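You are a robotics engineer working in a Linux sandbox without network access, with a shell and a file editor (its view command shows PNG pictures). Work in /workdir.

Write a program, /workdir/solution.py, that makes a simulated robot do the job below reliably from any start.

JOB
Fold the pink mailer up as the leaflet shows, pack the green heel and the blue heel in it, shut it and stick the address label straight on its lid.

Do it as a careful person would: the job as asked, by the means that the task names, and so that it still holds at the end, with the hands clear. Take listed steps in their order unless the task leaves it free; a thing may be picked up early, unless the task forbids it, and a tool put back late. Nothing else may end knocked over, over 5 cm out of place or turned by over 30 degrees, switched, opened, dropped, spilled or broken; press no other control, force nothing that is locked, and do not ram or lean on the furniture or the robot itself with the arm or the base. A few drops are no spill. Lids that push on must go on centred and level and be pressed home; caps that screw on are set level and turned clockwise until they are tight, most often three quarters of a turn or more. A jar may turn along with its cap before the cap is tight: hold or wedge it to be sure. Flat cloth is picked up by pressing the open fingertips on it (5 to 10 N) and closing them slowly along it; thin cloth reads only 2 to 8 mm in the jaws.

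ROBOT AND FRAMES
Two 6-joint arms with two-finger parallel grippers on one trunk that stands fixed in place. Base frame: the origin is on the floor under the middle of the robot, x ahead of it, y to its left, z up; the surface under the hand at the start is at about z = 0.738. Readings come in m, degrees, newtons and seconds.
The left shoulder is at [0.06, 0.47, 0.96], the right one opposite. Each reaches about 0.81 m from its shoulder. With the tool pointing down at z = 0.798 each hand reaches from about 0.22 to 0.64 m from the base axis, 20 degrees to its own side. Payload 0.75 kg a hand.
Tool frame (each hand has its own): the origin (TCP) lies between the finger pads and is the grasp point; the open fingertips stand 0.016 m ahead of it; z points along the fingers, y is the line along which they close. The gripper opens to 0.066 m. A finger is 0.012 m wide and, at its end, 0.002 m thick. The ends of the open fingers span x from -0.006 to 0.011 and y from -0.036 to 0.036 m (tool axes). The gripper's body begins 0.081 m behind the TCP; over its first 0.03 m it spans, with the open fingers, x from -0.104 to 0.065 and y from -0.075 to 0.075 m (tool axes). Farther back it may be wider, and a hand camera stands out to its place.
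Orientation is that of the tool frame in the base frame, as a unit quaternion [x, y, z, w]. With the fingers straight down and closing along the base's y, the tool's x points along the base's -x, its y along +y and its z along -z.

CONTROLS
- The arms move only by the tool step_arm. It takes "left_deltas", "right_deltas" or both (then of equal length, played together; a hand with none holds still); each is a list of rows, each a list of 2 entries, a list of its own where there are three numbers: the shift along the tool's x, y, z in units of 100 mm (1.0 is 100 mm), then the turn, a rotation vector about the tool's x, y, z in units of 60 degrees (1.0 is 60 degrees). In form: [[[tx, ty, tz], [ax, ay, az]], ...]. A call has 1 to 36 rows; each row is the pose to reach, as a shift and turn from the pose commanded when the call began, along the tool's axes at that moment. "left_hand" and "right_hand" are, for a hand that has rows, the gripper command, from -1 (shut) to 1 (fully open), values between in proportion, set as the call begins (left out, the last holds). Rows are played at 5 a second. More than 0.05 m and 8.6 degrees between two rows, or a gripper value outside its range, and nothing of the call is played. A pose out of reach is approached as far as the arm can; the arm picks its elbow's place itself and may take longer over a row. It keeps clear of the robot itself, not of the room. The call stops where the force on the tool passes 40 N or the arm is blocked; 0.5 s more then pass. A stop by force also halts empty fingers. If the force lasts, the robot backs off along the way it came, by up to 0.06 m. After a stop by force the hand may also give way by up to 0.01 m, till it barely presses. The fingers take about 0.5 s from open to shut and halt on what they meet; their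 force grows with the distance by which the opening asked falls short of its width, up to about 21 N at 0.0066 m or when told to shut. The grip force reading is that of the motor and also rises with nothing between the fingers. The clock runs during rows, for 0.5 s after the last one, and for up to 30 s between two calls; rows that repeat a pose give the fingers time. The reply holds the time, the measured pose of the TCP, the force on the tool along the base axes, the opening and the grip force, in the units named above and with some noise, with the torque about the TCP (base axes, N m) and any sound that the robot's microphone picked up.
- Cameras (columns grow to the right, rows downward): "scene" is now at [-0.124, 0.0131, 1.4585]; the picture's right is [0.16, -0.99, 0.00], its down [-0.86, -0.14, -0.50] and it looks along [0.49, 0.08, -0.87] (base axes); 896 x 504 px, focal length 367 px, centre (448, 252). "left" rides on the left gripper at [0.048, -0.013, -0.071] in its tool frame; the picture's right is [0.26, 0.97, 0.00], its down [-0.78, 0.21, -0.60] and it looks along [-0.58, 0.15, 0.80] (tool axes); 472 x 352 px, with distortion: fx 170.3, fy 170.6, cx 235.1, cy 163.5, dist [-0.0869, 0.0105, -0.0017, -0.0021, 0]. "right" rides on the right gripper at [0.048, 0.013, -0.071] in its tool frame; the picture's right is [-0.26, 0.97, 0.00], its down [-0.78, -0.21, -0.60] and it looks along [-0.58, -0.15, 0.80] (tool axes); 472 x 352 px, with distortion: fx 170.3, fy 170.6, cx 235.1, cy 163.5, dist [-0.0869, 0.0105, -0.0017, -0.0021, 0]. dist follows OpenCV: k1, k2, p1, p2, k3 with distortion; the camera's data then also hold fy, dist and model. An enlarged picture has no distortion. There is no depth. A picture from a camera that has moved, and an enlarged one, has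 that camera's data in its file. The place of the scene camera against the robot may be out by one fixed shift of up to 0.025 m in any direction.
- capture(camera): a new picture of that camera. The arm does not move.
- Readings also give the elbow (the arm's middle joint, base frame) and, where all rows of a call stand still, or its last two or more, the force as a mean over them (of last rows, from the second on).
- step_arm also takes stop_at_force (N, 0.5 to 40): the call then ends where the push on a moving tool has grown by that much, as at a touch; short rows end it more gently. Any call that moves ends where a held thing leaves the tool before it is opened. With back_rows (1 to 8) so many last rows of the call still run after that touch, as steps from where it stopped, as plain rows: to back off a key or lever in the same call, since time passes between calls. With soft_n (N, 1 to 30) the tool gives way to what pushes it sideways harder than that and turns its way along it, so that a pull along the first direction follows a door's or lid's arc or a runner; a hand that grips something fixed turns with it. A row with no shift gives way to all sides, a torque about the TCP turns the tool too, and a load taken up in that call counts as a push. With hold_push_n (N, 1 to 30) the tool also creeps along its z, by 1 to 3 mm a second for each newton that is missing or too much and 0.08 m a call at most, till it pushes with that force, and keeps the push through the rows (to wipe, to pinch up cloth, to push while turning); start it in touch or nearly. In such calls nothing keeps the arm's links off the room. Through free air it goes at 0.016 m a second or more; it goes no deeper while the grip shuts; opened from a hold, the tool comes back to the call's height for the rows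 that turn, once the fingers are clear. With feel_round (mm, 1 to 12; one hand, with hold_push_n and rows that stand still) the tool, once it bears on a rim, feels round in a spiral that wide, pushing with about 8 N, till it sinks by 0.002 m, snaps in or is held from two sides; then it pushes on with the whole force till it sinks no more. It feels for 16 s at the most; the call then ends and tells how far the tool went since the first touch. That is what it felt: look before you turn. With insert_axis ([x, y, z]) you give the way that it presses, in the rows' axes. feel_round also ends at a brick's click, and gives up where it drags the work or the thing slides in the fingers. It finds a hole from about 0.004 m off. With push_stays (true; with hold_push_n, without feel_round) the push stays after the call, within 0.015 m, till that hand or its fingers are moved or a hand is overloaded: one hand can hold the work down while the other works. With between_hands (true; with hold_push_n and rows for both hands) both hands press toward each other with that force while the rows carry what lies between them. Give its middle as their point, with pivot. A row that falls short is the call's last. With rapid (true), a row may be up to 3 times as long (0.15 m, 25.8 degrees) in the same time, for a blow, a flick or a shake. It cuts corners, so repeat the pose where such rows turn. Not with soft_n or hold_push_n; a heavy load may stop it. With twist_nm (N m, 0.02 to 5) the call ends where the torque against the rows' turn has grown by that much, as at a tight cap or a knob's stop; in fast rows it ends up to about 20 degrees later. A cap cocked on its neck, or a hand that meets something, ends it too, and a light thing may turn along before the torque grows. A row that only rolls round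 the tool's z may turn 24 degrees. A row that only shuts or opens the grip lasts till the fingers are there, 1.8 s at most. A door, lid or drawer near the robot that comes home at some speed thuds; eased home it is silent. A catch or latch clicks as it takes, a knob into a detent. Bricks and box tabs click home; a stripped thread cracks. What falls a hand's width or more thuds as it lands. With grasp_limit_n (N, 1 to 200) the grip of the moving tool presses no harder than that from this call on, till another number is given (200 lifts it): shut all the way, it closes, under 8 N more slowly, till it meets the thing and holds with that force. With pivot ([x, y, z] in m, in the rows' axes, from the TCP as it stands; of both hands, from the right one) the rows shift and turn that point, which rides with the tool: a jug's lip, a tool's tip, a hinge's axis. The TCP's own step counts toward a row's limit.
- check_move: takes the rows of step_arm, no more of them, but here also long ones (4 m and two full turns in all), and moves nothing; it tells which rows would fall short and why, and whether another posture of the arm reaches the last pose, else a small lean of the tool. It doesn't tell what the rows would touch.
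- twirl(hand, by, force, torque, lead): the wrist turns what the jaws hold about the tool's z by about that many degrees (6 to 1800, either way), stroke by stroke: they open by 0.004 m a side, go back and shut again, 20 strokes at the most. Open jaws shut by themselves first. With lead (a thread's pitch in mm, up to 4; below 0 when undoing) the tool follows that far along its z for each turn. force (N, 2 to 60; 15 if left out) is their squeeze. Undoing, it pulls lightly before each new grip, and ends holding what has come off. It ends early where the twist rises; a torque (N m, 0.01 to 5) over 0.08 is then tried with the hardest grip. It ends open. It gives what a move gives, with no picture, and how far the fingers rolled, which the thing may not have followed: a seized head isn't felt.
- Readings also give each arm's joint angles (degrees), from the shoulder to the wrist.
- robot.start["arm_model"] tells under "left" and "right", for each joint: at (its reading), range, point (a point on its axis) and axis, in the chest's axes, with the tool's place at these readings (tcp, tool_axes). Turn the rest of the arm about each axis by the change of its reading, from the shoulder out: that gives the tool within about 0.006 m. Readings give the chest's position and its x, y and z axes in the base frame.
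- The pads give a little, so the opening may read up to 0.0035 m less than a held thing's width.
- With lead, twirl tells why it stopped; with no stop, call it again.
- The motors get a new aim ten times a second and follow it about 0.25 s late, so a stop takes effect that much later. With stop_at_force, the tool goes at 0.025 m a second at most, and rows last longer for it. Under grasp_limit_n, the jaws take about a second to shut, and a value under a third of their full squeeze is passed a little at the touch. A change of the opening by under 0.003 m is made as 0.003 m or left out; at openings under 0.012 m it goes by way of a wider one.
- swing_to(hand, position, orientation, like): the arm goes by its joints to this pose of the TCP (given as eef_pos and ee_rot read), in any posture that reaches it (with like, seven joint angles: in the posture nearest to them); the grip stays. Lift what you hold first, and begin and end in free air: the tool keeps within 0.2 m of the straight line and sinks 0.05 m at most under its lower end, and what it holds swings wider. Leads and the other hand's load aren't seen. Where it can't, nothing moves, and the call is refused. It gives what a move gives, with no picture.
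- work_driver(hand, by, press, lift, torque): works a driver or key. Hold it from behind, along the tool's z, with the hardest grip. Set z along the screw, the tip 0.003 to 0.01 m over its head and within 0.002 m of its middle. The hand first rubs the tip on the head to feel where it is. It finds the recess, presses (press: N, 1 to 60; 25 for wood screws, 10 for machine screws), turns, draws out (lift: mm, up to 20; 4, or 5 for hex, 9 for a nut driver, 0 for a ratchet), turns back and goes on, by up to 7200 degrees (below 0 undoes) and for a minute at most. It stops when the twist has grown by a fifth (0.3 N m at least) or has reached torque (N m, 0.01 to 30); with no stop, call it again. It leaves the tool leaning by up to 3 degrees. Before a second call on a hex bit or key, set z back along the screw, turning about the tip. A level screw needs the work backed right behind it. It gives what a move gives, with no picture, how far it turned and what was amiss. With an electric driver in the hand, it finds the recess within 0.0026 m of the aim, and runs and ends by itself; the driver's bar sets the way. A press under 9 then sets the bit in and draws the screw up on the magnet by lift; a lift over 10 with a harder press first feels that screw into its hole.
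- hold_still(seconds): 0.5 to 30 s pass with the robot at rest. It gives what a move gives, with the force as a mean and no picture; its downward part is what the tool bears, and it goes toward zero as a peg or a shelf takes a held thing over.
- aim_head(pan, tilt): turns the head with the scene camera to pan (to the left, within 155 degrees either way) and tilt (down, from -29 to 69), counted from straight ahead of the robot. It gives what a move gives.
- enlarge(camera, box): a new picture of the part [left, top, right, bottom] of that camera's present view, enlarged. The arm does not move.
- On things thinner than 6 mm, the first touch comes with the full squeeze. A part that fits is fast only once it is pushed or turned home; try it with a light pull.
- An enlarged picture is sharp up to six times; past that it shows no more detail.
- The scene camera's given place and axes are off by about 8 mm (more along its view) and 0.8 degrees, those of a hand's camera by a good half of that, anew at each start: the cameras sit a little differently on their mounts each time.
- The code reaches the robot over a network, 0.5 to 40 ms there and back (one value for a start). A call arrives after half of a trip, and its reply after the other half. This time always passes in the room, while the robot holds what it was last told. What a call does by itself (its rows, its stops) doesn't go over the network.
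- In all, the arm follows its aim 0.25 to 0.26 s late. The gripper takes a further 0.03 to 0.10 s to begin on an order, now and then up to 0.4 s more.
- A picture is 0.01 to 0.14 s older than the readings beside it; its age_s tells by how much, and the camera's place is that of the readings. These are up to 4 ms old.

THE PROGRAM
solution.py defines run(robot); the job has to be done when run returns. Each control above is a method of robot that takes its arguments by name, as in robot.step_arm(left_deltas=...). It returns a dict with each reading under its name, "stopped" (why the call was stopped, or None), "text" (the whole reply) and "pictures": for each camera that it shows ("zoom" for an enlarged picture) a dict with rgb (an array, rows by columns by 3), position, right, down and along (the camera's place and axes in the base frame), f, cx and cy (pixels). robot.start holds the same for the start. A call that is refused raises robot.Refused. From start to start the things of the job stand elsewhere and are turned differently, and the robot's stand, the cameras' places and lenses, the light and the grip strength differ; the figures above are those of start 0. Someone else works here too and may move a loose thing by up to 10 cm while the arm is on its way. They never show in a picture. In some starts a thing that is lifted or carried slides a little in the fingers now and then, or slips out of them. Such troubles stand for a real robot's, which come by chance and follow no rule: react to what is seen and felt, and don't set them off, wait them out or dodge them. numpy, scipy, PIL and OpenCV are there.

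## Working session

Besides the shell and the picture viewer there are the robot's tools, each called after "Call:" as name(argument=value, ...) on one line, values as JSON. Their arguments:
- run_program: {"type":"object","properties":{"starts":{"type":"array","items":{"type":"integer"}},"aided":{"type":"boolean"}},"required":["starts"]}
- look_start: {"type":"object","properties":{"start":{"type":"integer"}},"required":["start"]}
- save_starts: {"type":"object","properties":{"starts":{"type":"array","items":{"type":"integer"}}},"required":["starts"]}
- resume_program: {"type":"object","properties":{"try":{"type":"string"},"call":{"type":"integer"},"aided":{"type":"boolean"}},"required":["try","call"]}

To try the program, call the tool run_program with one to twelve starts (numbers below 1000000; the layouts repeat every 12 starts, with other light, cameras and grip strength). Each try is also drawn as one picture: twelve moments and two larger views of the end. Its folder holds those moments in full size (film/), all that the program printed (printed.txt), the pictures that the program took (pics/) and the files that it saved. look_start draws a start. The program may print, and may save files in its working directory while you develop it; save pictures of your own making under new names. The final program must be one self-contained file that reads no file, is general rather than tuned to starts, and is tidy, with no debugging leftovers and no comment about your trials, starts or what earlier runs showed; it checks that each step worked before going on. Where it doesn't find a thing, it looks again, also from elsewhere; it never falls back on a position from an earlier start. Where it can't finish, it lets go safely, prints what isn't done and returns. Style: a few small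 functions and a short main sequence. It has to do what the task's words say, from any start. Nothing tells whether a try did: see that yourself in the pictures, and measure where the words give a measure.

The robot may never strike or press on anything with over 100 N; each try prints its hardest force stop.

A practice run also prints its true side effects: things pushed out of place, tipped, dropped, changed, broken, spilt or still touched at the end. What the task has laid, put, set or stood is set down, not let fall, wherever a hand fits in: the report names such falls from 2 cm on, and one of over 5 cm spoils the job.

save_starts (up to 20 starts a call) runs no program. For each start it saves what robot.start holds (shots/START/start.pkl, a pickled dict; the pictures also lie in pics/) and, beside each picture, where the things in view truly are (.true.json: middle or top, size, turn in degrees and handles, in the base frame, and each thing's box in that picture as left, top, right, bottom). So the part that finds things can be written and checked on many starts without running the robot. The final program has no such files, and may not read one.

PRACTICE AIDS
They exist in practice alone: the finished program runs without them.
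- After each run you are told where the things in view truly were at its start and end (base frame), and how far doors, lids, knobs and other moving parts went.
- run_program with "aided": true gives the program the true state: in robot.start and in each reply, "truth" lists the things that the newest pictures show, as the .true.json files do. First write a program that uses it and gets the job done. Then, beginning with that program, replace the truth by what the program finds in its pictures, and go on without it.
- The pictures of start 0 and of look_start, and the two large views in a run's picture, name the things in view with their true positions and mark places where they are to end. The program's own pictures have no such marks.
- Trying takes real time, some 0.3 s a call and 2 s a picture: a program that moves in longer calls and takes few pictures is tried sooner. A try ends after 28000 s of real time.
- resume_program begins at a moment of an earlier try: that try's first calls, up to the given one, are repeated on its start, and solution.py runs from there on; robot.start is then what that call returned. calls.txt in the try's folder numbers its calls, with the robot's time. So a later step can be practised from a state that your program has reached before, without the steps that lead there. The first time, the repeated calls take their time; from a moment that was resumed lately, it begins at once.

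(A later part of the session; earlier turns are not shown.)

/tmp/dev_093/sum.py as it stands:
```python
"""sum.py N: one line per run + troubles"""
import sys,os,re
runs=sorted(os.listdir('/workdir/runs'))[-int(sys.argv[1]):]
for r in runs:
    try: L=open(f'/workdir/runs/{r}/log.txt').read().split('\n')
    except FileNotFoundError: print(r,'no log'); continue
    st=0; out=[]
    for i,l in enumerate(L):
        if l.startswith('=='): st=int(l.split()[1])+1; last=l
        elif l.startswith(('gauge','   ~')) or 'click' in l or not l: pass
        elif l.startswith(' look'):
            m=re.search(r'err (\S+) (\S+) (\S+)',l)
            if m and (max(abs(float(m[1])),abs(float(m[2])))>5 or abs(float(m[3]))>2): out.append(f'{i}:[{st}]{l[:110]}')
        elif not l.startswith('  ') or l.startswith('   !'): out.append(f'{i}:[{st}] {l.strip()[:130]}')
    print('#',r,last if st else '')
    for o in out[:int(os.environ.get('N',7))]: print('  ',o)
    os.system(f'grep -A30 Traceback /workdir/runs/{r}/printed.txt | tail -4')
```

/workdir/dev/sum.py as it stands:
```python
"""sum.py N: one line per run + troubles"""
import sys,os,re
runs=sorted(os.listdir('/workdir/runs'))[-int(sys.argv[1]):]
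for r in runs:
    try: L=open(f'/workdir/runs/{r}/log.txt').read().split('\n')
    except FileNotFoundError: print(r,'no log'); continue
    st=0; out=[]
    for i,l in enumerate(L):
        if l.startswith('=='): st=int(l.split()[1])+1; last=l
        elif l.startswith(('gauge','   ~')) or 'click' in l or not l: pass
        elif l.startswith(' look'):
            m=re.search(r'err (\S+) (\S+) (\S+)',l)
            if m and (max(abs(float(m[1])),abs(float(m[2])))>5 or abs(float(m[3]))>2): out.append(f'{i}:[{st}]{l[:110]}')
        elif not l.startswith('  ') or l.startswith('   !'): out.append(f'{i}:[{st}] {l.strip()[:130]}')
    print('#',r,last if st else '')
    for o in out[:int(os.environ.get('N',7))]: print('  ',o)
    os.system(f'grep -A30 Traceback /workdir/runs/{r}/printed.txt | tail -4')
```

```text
truly, at the start (base frame, m): pink mailer middle [0.306, 0.218, 0.738], turned -85.0 degrees; green heel middle [0.341, 0.497, 0.746], turned -90.0 degrees; pink mailer inside top [0.31, 0.218, 0.739], turned -85.0 degrees; blue heel middle [0.249, 0.503, 0.746], turned -23.0 degrees; address label middle [0.41, -0.137, 0.812], turned -108.0 degrees; pink mailer right inner wall middle [0.323, 0.033, 0.738], turned to 0.0 degrees (shut 90.0, open 0.0); pink mailer right wall top middle [0.32, 0.066, 0.738], turned to 0.0 degrees (shut 90.0, open 0.0); pink mailer right outer wall middle [0.317, 0.099, 0.738], turned to -0.0 degrees (shut 90.0, open 0.0); pink mailer right front ear middle [0.233, 0.102, 0.738], turned to -0.0 degrees (shut 90.0, open 0.0); pink mailer right back ear middle [0.399, 0.117, 0.738], turned to 0.0 degrees (shut 90.0, open 0.0); pink mailer left inner wall middle [0.289, 0.403, 0.738], turned to 0.0 degrees (shut 90.0, open 0.0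); pink mailer left wall top middle [0.292, 0.37, 0.738], turned to 0.0 degrees (shut 90.0, open 0.0); label feeder middle [0.455, -0.152, 0.774], turned -108.0 degrees; pink mailer left outer wall middle [0.295, 0.336, 0.738], turned to -0.0 degrees (shut 90.0, open 0.0); pink mailer left back ear middle [0.379, 0.334, 0.738], turned to 0.0 degrees (shut 90.0, open 0.0); pink mailer front wall middle [0.222, 0.21, 0.738], turned to 0.0 degrees (shut 90.0, open 0.0)
truly, at the end (base frame, m): pink mailer middle [0.396, 0.084, 0.738], turned -90.0 degrees; green heel middle [0.392, 0.057, 0.749], turned -177.0 degrees; pink mailer inside top [0.4, 0.084, 0.739], turned -90.0 degrees; blue heel middle [0.391, 0.116, 0.749], turned 179.0 degrees; address label middle [0.399, 0.07, 0.799], turned -91.0 degrees; pink mailer left wall top middle [0.396, 0.169, 0.799], turned to 89.3 degrees (shut 90.0, open 0.0); pink mailer right wall top middle [0.396, -0.001, 0.799], turned to 89.1 degrees (shut 90.0, open 0.0); pink mailer right front ear middle [0.366, -0.001, 0.767], turned to 89.5 degrees (shut 90.0, open 0.0); pink mailer left outer wall middle [0.396, 0.172, 0.768], turned to 89.5 degrees (shut 90.0, open 0.0); pink mailer right outer wall middle [0.396, -0.005, 0.768], turned to 89.6 degrees (shut 90.0, open 0.0); label feeder middle [0.454, -0.153, 0.774], turned -107.0 degrees; pink mailer left lid wing middle [0.397, 0.161, 0.774], turned to 89.0 degrees (shut 90.0, open 0.0); pink mailer left inner wall middle [0.396, 0.165, 0.769], turned to 90.1 degrees (shut 90.0, open 0.0); pink mailer left front ear middle [0.365, 0.169, 0.767], turned to 89.5 degrees (shut 90.0, open 0.0); pink mailer right lid wing middle [0.397, 0.006, 0.774], turned to 87.9 degrees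 (shut 90.0, open 0.0); pink mailer right inner wall middle [0.396, 0.002, 0.769], turned to 91.3 degrees (shut 90.0, open 0.0)
truly, parts that move: pink mailer right inner wall turns from 90 (shut) to 0 (open) degrees: 0 at the start, -0.2 to 111.1 on the way, 91.3 at the end; pink mailer right wall top turns from 90 (shut) to 0 (open) degrees: 0 at the start, -0.2 to 99 on the way, 89.1 at the end; pink mailer right outer wall turns from 90 (shut) to 0 (open) degrees: -0 at the start, -31.1 to 90.4 on the way, 89.6 at the end; pink mailer right front ear turns from 90 (shut) to 0 (open) degrees: -0 at the start, -38.9 to 172 on the way, 89.5 at the end; pink mailer right back ear turns from 90 (shut) to 0 (open) degrees: 0 at the start, -37.7 to 162.5 on the way, 89.5 at the end; pink mailer left inner wall turns from 90 (shut) to 0 (open) degrees: 0 at the start, 0 to 103.6 on the way, 90.1 at the end; pink mailer left wall top turns from 90 (shut) to 0 (open) degrees: 0 at the start, -0.3 to 99.7 on the way, 89.3 at the end; pink mailer left outer wall turns from 90 (shut) to 0 (open) degrees: -0 at the start, -2 to 90.4 on the way, 89.5 at the end

start 105: the program ran to its end; ended at 1165 s after 654 calls; force stops 2, the hardest at 61 N; side effects: none; picture: runs/130_start105/film.png
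truly, at the start (base frame, m): pink mailer middle [0.273, 0.095, 0.748], turned -54.0 degrees; green heel middle [0.329, 0.494, 0.756], turned 84.0 degrees; pink mailer inside top [0.276, 0.098, 0.749], turned -54.0 degrees; blue heel middle [0.386, 0.374, 0.756], turned 122.0 degrees; address label middle [0.488, -0.182, 0.822], turned -100.0 degrees; pink mailer right outer wall middle [0.343, -0.001, 0.748], turned to -0.0 degrees (shut 90.0, open 0.0); pink mailer right wall top middle [0.363, -0.028, 0.748], turned to 0.0 degrees (shut 90.0, open 0.0); pink mailer right inner wall middle [0.382, -0.055, 0.748], turned to 0.0 degrees (shut 90.0, open 0.0); pink mailer right back ear middle [0.404, 0.056, 0.748], turned to 0.0 degrees (shut 90.0, open 0.0); pink mailer right front ear middle [0.27, -0.041, 0.748], turned to -0.0 degrees (shut 90.0, open 0.0); pink mailer back wall middle [0.342, 0.145, 0.748], turned to -0.0 degrees (shut 90.0, open 0.0); pink mailer front wall middle [0.205, 0.046, 0.748], turned to 0.0 degrees (shut 90.0, open 0.0); pink mailer right lid wing middle [0.467, 0.114, 0.748], turned to 0.0 degrees (shut 90.0, open 0.0); pink mailer lid middle [0.409, 0.194, 0.748], turned to -0.0 degrees (shut 90.0, open 0.0); pink mailer left outer wall middle [0.203, 0.192, 0.748], turned to -0.0 degrees (shut 90.0, open 0.0); pink mailer left back ear middle [0.276, 0.232, 0.748], turned to 0.0 degrees (shut 90.0, open 0.0)
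truly, at the end (base frame, m): pink mailer middle [0.412, 0.082, 0.748], turned -88.0 degrees; green heel middle [0.403, 0.055, 0.759], turned 5.0 degrees; pink mailer inside top [0.416, 0.082, 0.749], turned -88.0 degrees; blue heel middle [0.402, 0.114, 0.759], turned 2.0 degrees; address label middle [0.413, 0.068, 0.809], turned -89.0 degrees; pink mailer left wall top middle [0.41, 0.167, 0.809], turned to 92.8 degrees (shut 90.0, open 0.0); pink mailer right wall top middle [0.415, -0.003, 0.809], turned to 90.0 degrees (shut 90.0, open 0.0); pink mailer right front ear middle [0.385, -0.004, 0.777], turned to 89.5 degrees (shut 90.0, open 0.0); pink mailer left outer wall middle [0.409, 0.171, 0.779], turned to 89.6 degrees (shut 90.0, open 0.0); pink mailer left lid wing middle [0.411, 0.16, 0.784], turned to 89.0 degrees (shut 90.0, open 0.0); pink mailer left inner wall middle [0.41, 0.164, 0.779], turned to 86.6 degrees (shut 90.0, open 0.0); pink mailer right outer wall middle [0.415, -0.006, 0.779], turned to 89.6 degrees (shut 90.0, open 0.0); pink mailer left back ear middle [0.439, 0.168, 0.776], turned to 89.5 degrees (shut 90.0, open 0.0); pink mailer left front ear middle [0.379, 0.166, 0.777], turned to 89.5 degrees (shut 90.0, open 0.0); pink mailer right lid wing middle [0.416, 0.004, 0.784], turned to 87.9 degrees (shut 90.0, open 0.0); pink mailer right inner wall middle [0.415, 0.0, 0.779], turned to 90.4 degrees (shut 90.0, open 0.0)
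truly, parts that move: pink mailer right outer wall turns from 90 (shut) to 0 (open) degrees: -0 at the start, -1.4 to 90.4 on the way, 89.6 at the end; pink mailer right wall top turns from 90 (shut) to 0 (open) degrees: 0 at the start, -0.4 to 99.2 on the way, 90 at the end; pink mailer right inner wall turns from 90 (shut) to 0 (open) degrees: 0 at the start, 0 to 111 on the way, 90.4 at the end; pink mailer right back ear turns from 90 (shut) to 0 (open) degrees: 0 at the start, -44 to 157.8 on the way, 89.5 at the end; pink mailer right front ear turns from 90 (shut) to 0 (open) degrees: -0 at the start, -43.3 to 172 on the way, 89.5 at the end; pink mailer back wall turns from 90 (shut) to 0 (open) degrees: -0 at the start, -0 to 153.2 on the way, 91 at the end; pink mailer front wall turns from 90 (shut) to 0 (open) degrees: 0 at the start, 0 to 153.4 on the way, 89.4 at the end; pink mailer right lid wing turns from 90 (shut) to 0 (open) degrees: 0 at the start, 0 to 96.1 on the way, 87.9 at the end

start 106: the program ran to its end; ended at 1092 s after 608 calls; force stops 0; side effects: none; picture: runs/130_start106/film.png
truly, at the start (base frame, m): pink mailer middle [0.302, 0.197, 0.744], turned -91.0 degrees; green heel middle [0.371, 0.496, 0.752], turned 30.0 degrees; pink mailer inside top [0.306, 0.197, 0.746], turned -91.0 degrees; blue heel middle [0.416, 0.33, 0.754], turned 69.0 degrees; address label middle [0.493, -0.153, 0.818], turned -60.0 degrees; pink mailer right inner wall middle [0.298, 0.011, 0.744], turned to 0.0 degrees (shut 90.0, open 0.0); pink mailer right wall top middle [0.299, 0.044, 0.744], turned to 0.0 degrees (shut 90.0, open 0.0); pink mailer right outer wall middle [0.299, 0.078, 0.744], turned to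 -0.0 degrees (shut 90.0, open 0.0); pink mailer right front ear middle [0.216, 0.09, 0.744], turned to -0.0 degrees (shut 90.0, open 0.0); pink mailer right back ear middle [0.383, 0.087, 0.744], turned to 0.0 degrees (shut 90.0, open 0.0); pink mailer front wall middle [0.217, 0.199, 0.744], turned to -0.0 degrees (shut 90.0, open 0.0); pink mailer right lid wing middle [0.468, 0.094, 0.744], turned to 0.0 degrees (shut 90.0, open 0.0); pink mailer left wall top middle [0.305, 0.35, 0.744], turned to -0.0 degrees (shut 90.0, open 0.0); pink mailer left outer wall middle [0.304, 0.316, 0.744], turned to -0.0 degrees (shut 90.0, open 0.0); pink mailer back wall middle [0.386, 0.195, 0.744], turned to -0.0 degrees (shut 90.0, open 0.0); pink mailer left inner wall middle [0.305, 0.383, 0.744], turned to 0.0 degrees (shut 90.0, open 0.0)
truly, at the end (base frame, m): pink mailer middle [0.398, 0.07, 0.744], turned -90.0 degrees; green heel middle [0.391, 0.041, 0.755], turned -178.0 degrees; pink mailer inside top [0.402, 0.07, 0.746], turned -90.0 degrees; blue heel middle [0.388, 0.102, 0.755], turned -3.0 degrees; address label middle [0.401, 0.054, 0.805], turned -92.0 degrees; pink mailer left wall top middle [0.398, 0.155, 0.805], turned to 88.4 degrees (shut 90.0, open 0.0); pink mailer right wall top middle [0.398, -0.015, 0.805], turned to 92.0 degrees (shut 90.0, open 0.0); pink mailer right front ear middle [0.367, -0.015, 0.773], turned to 89.5 degrees (shut 90.0, open 0.0); pink mailer right outer wall middle [0.398, -0.019, 0.775], turned to 89.6 degrees (shut 90.0, open 0.0); pink mailer left outer wall middle [0.398, 0.158, 0.775], turned to 89.5 degrees (shut 90.0, open 0.0); pink mailer right lid wing middle [0.399, -0.008, 0.78], turned to 89.0 degrees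 (shut 90.0, open 0.0); pink mailer right inner wall middle [0.398, -0.012, 0.775], turned to 87.3 degrees (shut 90.0, open 0.0); pink mailer left lid wing middle [0.399, 0.147, 0.78], turned to 89.0 degrees (shut 90.0, open 0.0); pink mailer left inner wall middle [0.398, 0.151, 0.775], turned to 91.0 degrees (shut 90.0, open 0.0); pink mailer left front ear middle [0.367, 0.155, 0.773], turned to 89.5 degrees (shut 90.0, open 0.0); pink mailer left back ear middle [0.427, 0.155, 0.773], turned to 89.5 degrees (shut 90.0, open 0.0)
truly, parts that move: pink mailer right inner wall turns from 90 (shut) to 0 (open) degrees: 0 at the start, 0 to 110.9 on the way, 87.3 at the end; pink mailer right wall top turns from 90 (shut) to 0 (open) degrees: 0 at the start, -0.4 to 99.1 on the way, 92 at the end; pink mailer right outer wall turns from 90 (shut) to 0 (open) degrees: -0 at the start, -1.1 to 90.4 on the way, 89.6 at the end; pink mailer right front ear turns from 90 (shut) to 0 (open) degrees: -0 at the start, -39.5 to 172 on the way, 89.5 at the end; pink mailer right back ear turns from 90 (shut) to 0 (open) degrees: 0 at the start, -40.1 to 157 on the way, 89.5 at the end; pink mailer front wall turns from 90 (shut) to 0 (open) degrees: -0 at the start, -0 to 152.3 on the way, 89.4 at the end; pink mailer right lid wing turns from 90 (shut) to 0 (open) degrees: 0 at the start, -0.2 to 93.7 on the way, 89 at the end; pink mailer left wall top turns from 90 (shut) to 0 (open) degrees: -0 at the start, -0.5 to 99.8 on the way, 88.4 at the end

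start 107: the program ran to its end; ended at 1076 s after 595 calls; force stops 0; side effects: none; picture: runs/130_start107/film.png
truly, at the start (base frame, m): pink mailer middle [0.337, 0.186, 0.733], turned -118.0 degrees; green heel middle [0.36, 0.471, 0.741], turned 0.0 degrees; pink mailer inside top [0.34, 0.185, 0.735], turned -118.0 degrees; blue heel middle [0.436, 0.503, 0.741], turned 100.0 degrees; address label middle [0.439, -0.143, 0.807], turned -79.0 degrees; pink mailer right wall top middle [0.264, 0.052, 0.733], turned to 0.0 degrees (shut 90.0, open 0.0); pink mailer right outer wall middle [0.28, 0.082, 0.733], turned to -0.0 degrees (shut 90.0, open 0.0); pink mailer right inner wall middle [0.249, 0.022, 0.733], turned to 0.0 degrees (shut 90.0, open 0.0); pink mailer right back ear middle [0.358, 0.051, 0.733], turned to 0.0 degrees (shut 90.0, open 0.0); pink mailer right front ear middle [0.212, 0.13, 0.733], turned to -0.0 degrees (shut 90.0, open 0.0); pink mailer back wall middle [0.411, 0.146, 0.733], turned to -0.0 degrees (shut 90.0, open 0.0); pink mailer right lid wing middle [0.437, 0.02, 0.733], turned to 0.0 degrees (shut 90.0, open 0.0); pink mailer front wall middle [0.262, 0.226, 0.733], turned to 0.0 degrees (shut 90.0, open 0.0); pink mailer lid middle [0.484, 0.107, 0.733], turned to -0.0 degrees (shut 90.0, open 0.0); pink mailer left outer wall middle [0.393, 0.291, 0.733], turned to -0.0 degrees (shut 90.0, open 0.0); pink mailer left back ear middle [0.461, 0.243, 0.733], turned to 0.0 degrees (shut 90.0, open 0.0)
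truly, at the end (base frame, m): pink mailer middle [0.395, 0.082, 0.733], turned -89.0 degrees; green heel middle [0.384, 0.054, 0.744], turned -178.0 degrees; pink mailer inside top [0.399, 0.082, 0.735], turned -89.0 degrees; blue heel middle [0.381, 0.114, 0.744], turned 3.0 degrees; address label middle [0.395, 0.069, 0.794], turned -89.0 degrees; pink mailer left wall top middle [0.395, 0.168, 0.794], turned to 87.8 degrees (shut 90.0, open 0.0); pink mailer right wall top middle [0.396, -0.003, 0.794], turned to 87.7 degrees (shut 90.0, open 0.0); pink mailer right front ear middle [0.366, -0.003, 0.763], turned to 89.5 degrees (shut 90.0, open 0.0); pink mailer left outer wall middle [0.395, 0.171, 0.764], turned to 89.5 degrees (shut 90.0, open 0.0); pink mailer left lid wing middle [0.396, 0.16, 0.77], turned to 89.0 degrees (shut 90.0, open 0.0); pink mailer left inner wall middle [0.395, 0.164, 0.765], turned to 91.6 degrees (shut 90.0, open 0.0); pink mailer right outer wall middle [0.396, -0.006, 0.764], turned to 89.6 degrees (shut 90.0, open 0.0); pink mailer left front ear middle [0.364, 0.167, 0.763], turned to 89.5 degrees (shut 90.0, open 0.0); pink mailer left back ear middle [0.424, 0.168, 0.762], turned to 89.5 degrees (shut 90.0, open 0.0); pink mailer right lid wing middle [0.397, 0.005, 0.77], turned to 87.9 degrees (shut 90.0, open 0.0); pink mailer right inner wall middle [0.396, 0.0, 0.764], turned to 92.7 degrees (shut 90.0, open 0.0)
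truly, parts that move: pink mailer right wall top turns from 90 (shut) to 0 (open) degrees: 0 at the start, -0.4 to 98.7 on the way, 87.7 at the end; pink mailer right outer wall turns from 90 (shut) to 0 (open) degrees: -0 at the start, -0.9 to 90.5 on the way, 89.6 at the end; pink mailer right inner wall turns from 90 (shut) to 0 (open) degrees: 0 at the start, 0 to 111 on the way, 92.7 at the end; pink mailer right back ear turns from 90 (shut) to 0 (open) degrees: 0 at the start, -46.1 to 157.7 on the way, 89.5 at the end; pink mailer right front ear turns from 90 (shut) to 0 (open) degrees: -0 at the start, -32.9 to 172 on the way, 89.5 at the end; pink mailer back wall turns from 90 (shut) to 0 (open) degrees: -0 at the start, -0 to 154 on the way, 91 at the end; pink mailer right lid wing turns from 90 (shut) to 0 (open) degrees: 0 at the start, 0 to 96.2 on the way, 87.9 at the end; pink mailer front wall turns from 90 (shut) to 0 (open) degrees: 0 at the start, 0 to 150.2 on the way, 89.4 at the end
```

```bash
cd /workdir/dev; python3 sum.py 12 | cut -c1-200
```

```text
# 130_start100 == 20 stick the label on ok, call 632, t 1139
# 130_start101 == 20 stick the label on ok, call 635, t 1117
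# 130_start102 == 20 stick the label on ok, call 644, t 1157
   114:[13] ! stopped in row 4 (right hand): the held thing left the tool; the commanded pose is now the measured one
   134:[14] ! stopped in row 4 (left hand): the held thing left the tool; the commanded pose is now the measured one
# 130_start103 == 20 stick the label on ok, call 657, t 1180
   116:[13] ! stopped in row 4 (right hand): the held thing left the tool; the commanded pose is now the measured one
# 130_start104 == 20 stick the label on ok, call 600, t 1061
# 130_start105 == 20 stick the label on ok, call 654, t 1164
   16:[3] ! stopped in row 4 (left hand): the force on the tool passed its limit at 61 N (the readings are from after the stop); the command
   17:[3] Trouble: stopped in row 4 (left hand): the force on the tool passed its limit at 61 N (the readings are from after the stop); the 
   20:[3] ! stopped in row 4 (left hand): the force on the tool passed its limit at 44 N (the readings are from after the stop); the command
   21:[3] Trouble: stopped in row 4 (left hand): the force on the tool passed its limit at 44 N (the readings are from after the stop); the 
# 130_start106 == 20 stick the label on ok, call 608, t 1091
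   102:[13] ! stopped in row 4 (right hand): the held thing left the tool; the commanded pose is now the measured one
# 130_start107 == 20 stick the label on ok, call 595, t 1075
   127:[14] ! stopped in row 4 (left hand): the held thing left the tool; the commanded pose is now the measured one
# 130_start96 == 20 stick the label on ok, call 630, t 1132
# 130_start97 == 20 stick the label on ok, call 650, t 1159
   5:[1] ! stopped in row 28 (left hand): the held thing left the tool; the commanded pose is now the measured one
   6:[1] Trouble: stopped in row 28 (left hand): the held thing left the tool; the commanded pose is now the measured one
# 130_start98 == 20 stick the label on ok, call 629, t 1147
   98:[13] ! stopped in row 4 (right hand): the held thing left the tool; the commanded pose is now the measured one
# 130_start99 == 20 stick the label on ok, call 658, t 1196
```

```bash
cd /workdir/dev; wc -l p*.py; sed -n 1,40p ../runs/130_start105/log.txt
```

```text
  151 p1_math.py
   48 p25_box.py
  208 p2_rig.py
  307 p3_see.py
  107 p55_look.py
  546 p5_moves.py
  377 p6_job.py
   16 plate.py
 1760 total
  z 0.7476 moved 0.0000 | 
gauge 3.2 3.2 0.1 z 1.1
== 0 survey ok, call 49, t 90
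== 1 move the green heel aside ok, call 50, t 90
  heel seen [array([-3., -0.]), array([-1., -2.])] |  | off 0.1 0.2 0.0
  pinch | l (-161,254,7) m(0,-1,0) F(0,-1,7) w44.9 g33.1 |  | off 0.1 0.2 0.0
  placed | l (-221,386,8) m(0,0,1) F(0,1,3) w44.9 g33.4 |  | off 0.6 0.3 0.2
 look s11 0s cover 1.00 moved 0.0 0.0 -0.0 err 0.0 0.0 -0.0 
== 2 move the blue heel aside ok, call 70, t 122
 look s13 0s cover 1.00 moved 0.0 0.0 -0.0 err 0.0 0.0 -0.0 
   ~ box moved -24.4 8.9 0.7 call 82 l(-32,81,4)
  leg | l (-32,81,4) m(-3,2,1) F(7,-1,6) w66.0 g0.8 |  | off -23.9 9.0 0.9
   ~ box moved -22.5 6.0 0.5 call 86 l(-60,88,4)
  leg | l (-60,88,4) m(-3,-1,1) F(8,-2,10) w66.0 g0.5 |  | off -47.4 15.0 1.2
 look s14 0s cover 1.00 moved 8.0 -3.0 1.0 err 0.2 -0.0 -0.1 
  landed9 | l (-81,240,2) m(4,2,2) F(-3,-1,15) w0.0 g26.1 |  | off -0.2 0.0 0.1
   ! stopped in row 4 (left hand): the force on the tool passed its limit at 61 N (the readings are from after the stop); the commanded pose is now the mea
Trouble: stopped in row 4 (left hand): the force on the tool passed its limit at 61 N (the readings are from after the stop); the commanded pose is now the measured one
 look s15 0s cover 1.00 moved 0.5 0.5 0.0 err 0.7 0.4 -0.0 
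  landed9 | l (-88,238,2) m(-3,0,2) F(-2,-1,12) w0.0 g0.2 |  | off -0.7 -0.4 0.0
   ! stopped in row 4 (left hand): the force on the tool passed its limit at 44 N (the readings are from after the stop); the commanded pose is now the mea
Trouble: stopped in row 4 (left hand): the force on the tool passed its limit at 44 N (the readings are from after the stop); the commanded pose is now the measured one
 look s16 0s cover 1.00 moved -0.0 0.0 -0.2 err 0.3 0.4 -0.2 
  landed3 | l (-86,238,2) m(-1,0,2) F(-3,-3,15) w0.0 g0.0 |  | off -0.3 -0.4 0.2
   ~ box moved 12.9 -2.5 -8.7 call 132 l(-29,247,2)
  swivel | l (-29,247,2) m(0,0,2) F(-10,-2,7) w0.0 g0.1 |  | off 12.5 -2.8 -8.6
   ~ box moved 13.0 -2.8 -9.0 call 133 l(22,244,2)
  swivel | l (22,244,2) m(3,-3,2) F(-8,-2,3) w0.0 g0.0 |  | off 25.0 -7.6 -17.6
   ~ box moved 12.2 -2.3 -8.7 call 134 l(72,237,2)
  swivel | l (72,237,2) m(3,-4,2) F(-8,-2,3) w0.0 g0.1 |  | off 35.9 -13.4 -26.3
   ~ box moved 11.0 -2.6 -8.9 call 135 l(119,221,2)
  swivel | l (119,221,2) m(3,-4,2) F(-10,-2,2) w0.0 g0.1 |  | off 44.6 -20.7 -35.1
 look s17 0s cover 1.00 moved 12.0 -2.0 1.5 err -0.3 -0.2 -0.1 
   ~ box moved -16.0 -11.1 0.3 call 146 l(-20,57,4)
  leg | l (-20,57,4) m(-2,-1,0) F(7,5,3) w66.0 g0.1 |  | off -14.1 -10.3 0.6
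   ~ box moved -16.3 -11.1 0.1 call 151 l(-38,44,4)
  leg | l (-38,44,4) m(-2,-1,1) F(8,6,12) w65.6 g0.0 |  | off -30.3 -21.7 0.7
 look s18 0s cover 1.00 moved 4.5 3.0 0.5 err -0.5 0.1 -0.4 
== 3 place the mailer ok, call 153, t 238
  landed3 | l (14,245,6) m(-2,-1,2) F(0,0,16) w64.9 g0.1 |  | off -0.6 0.7 0.4
```

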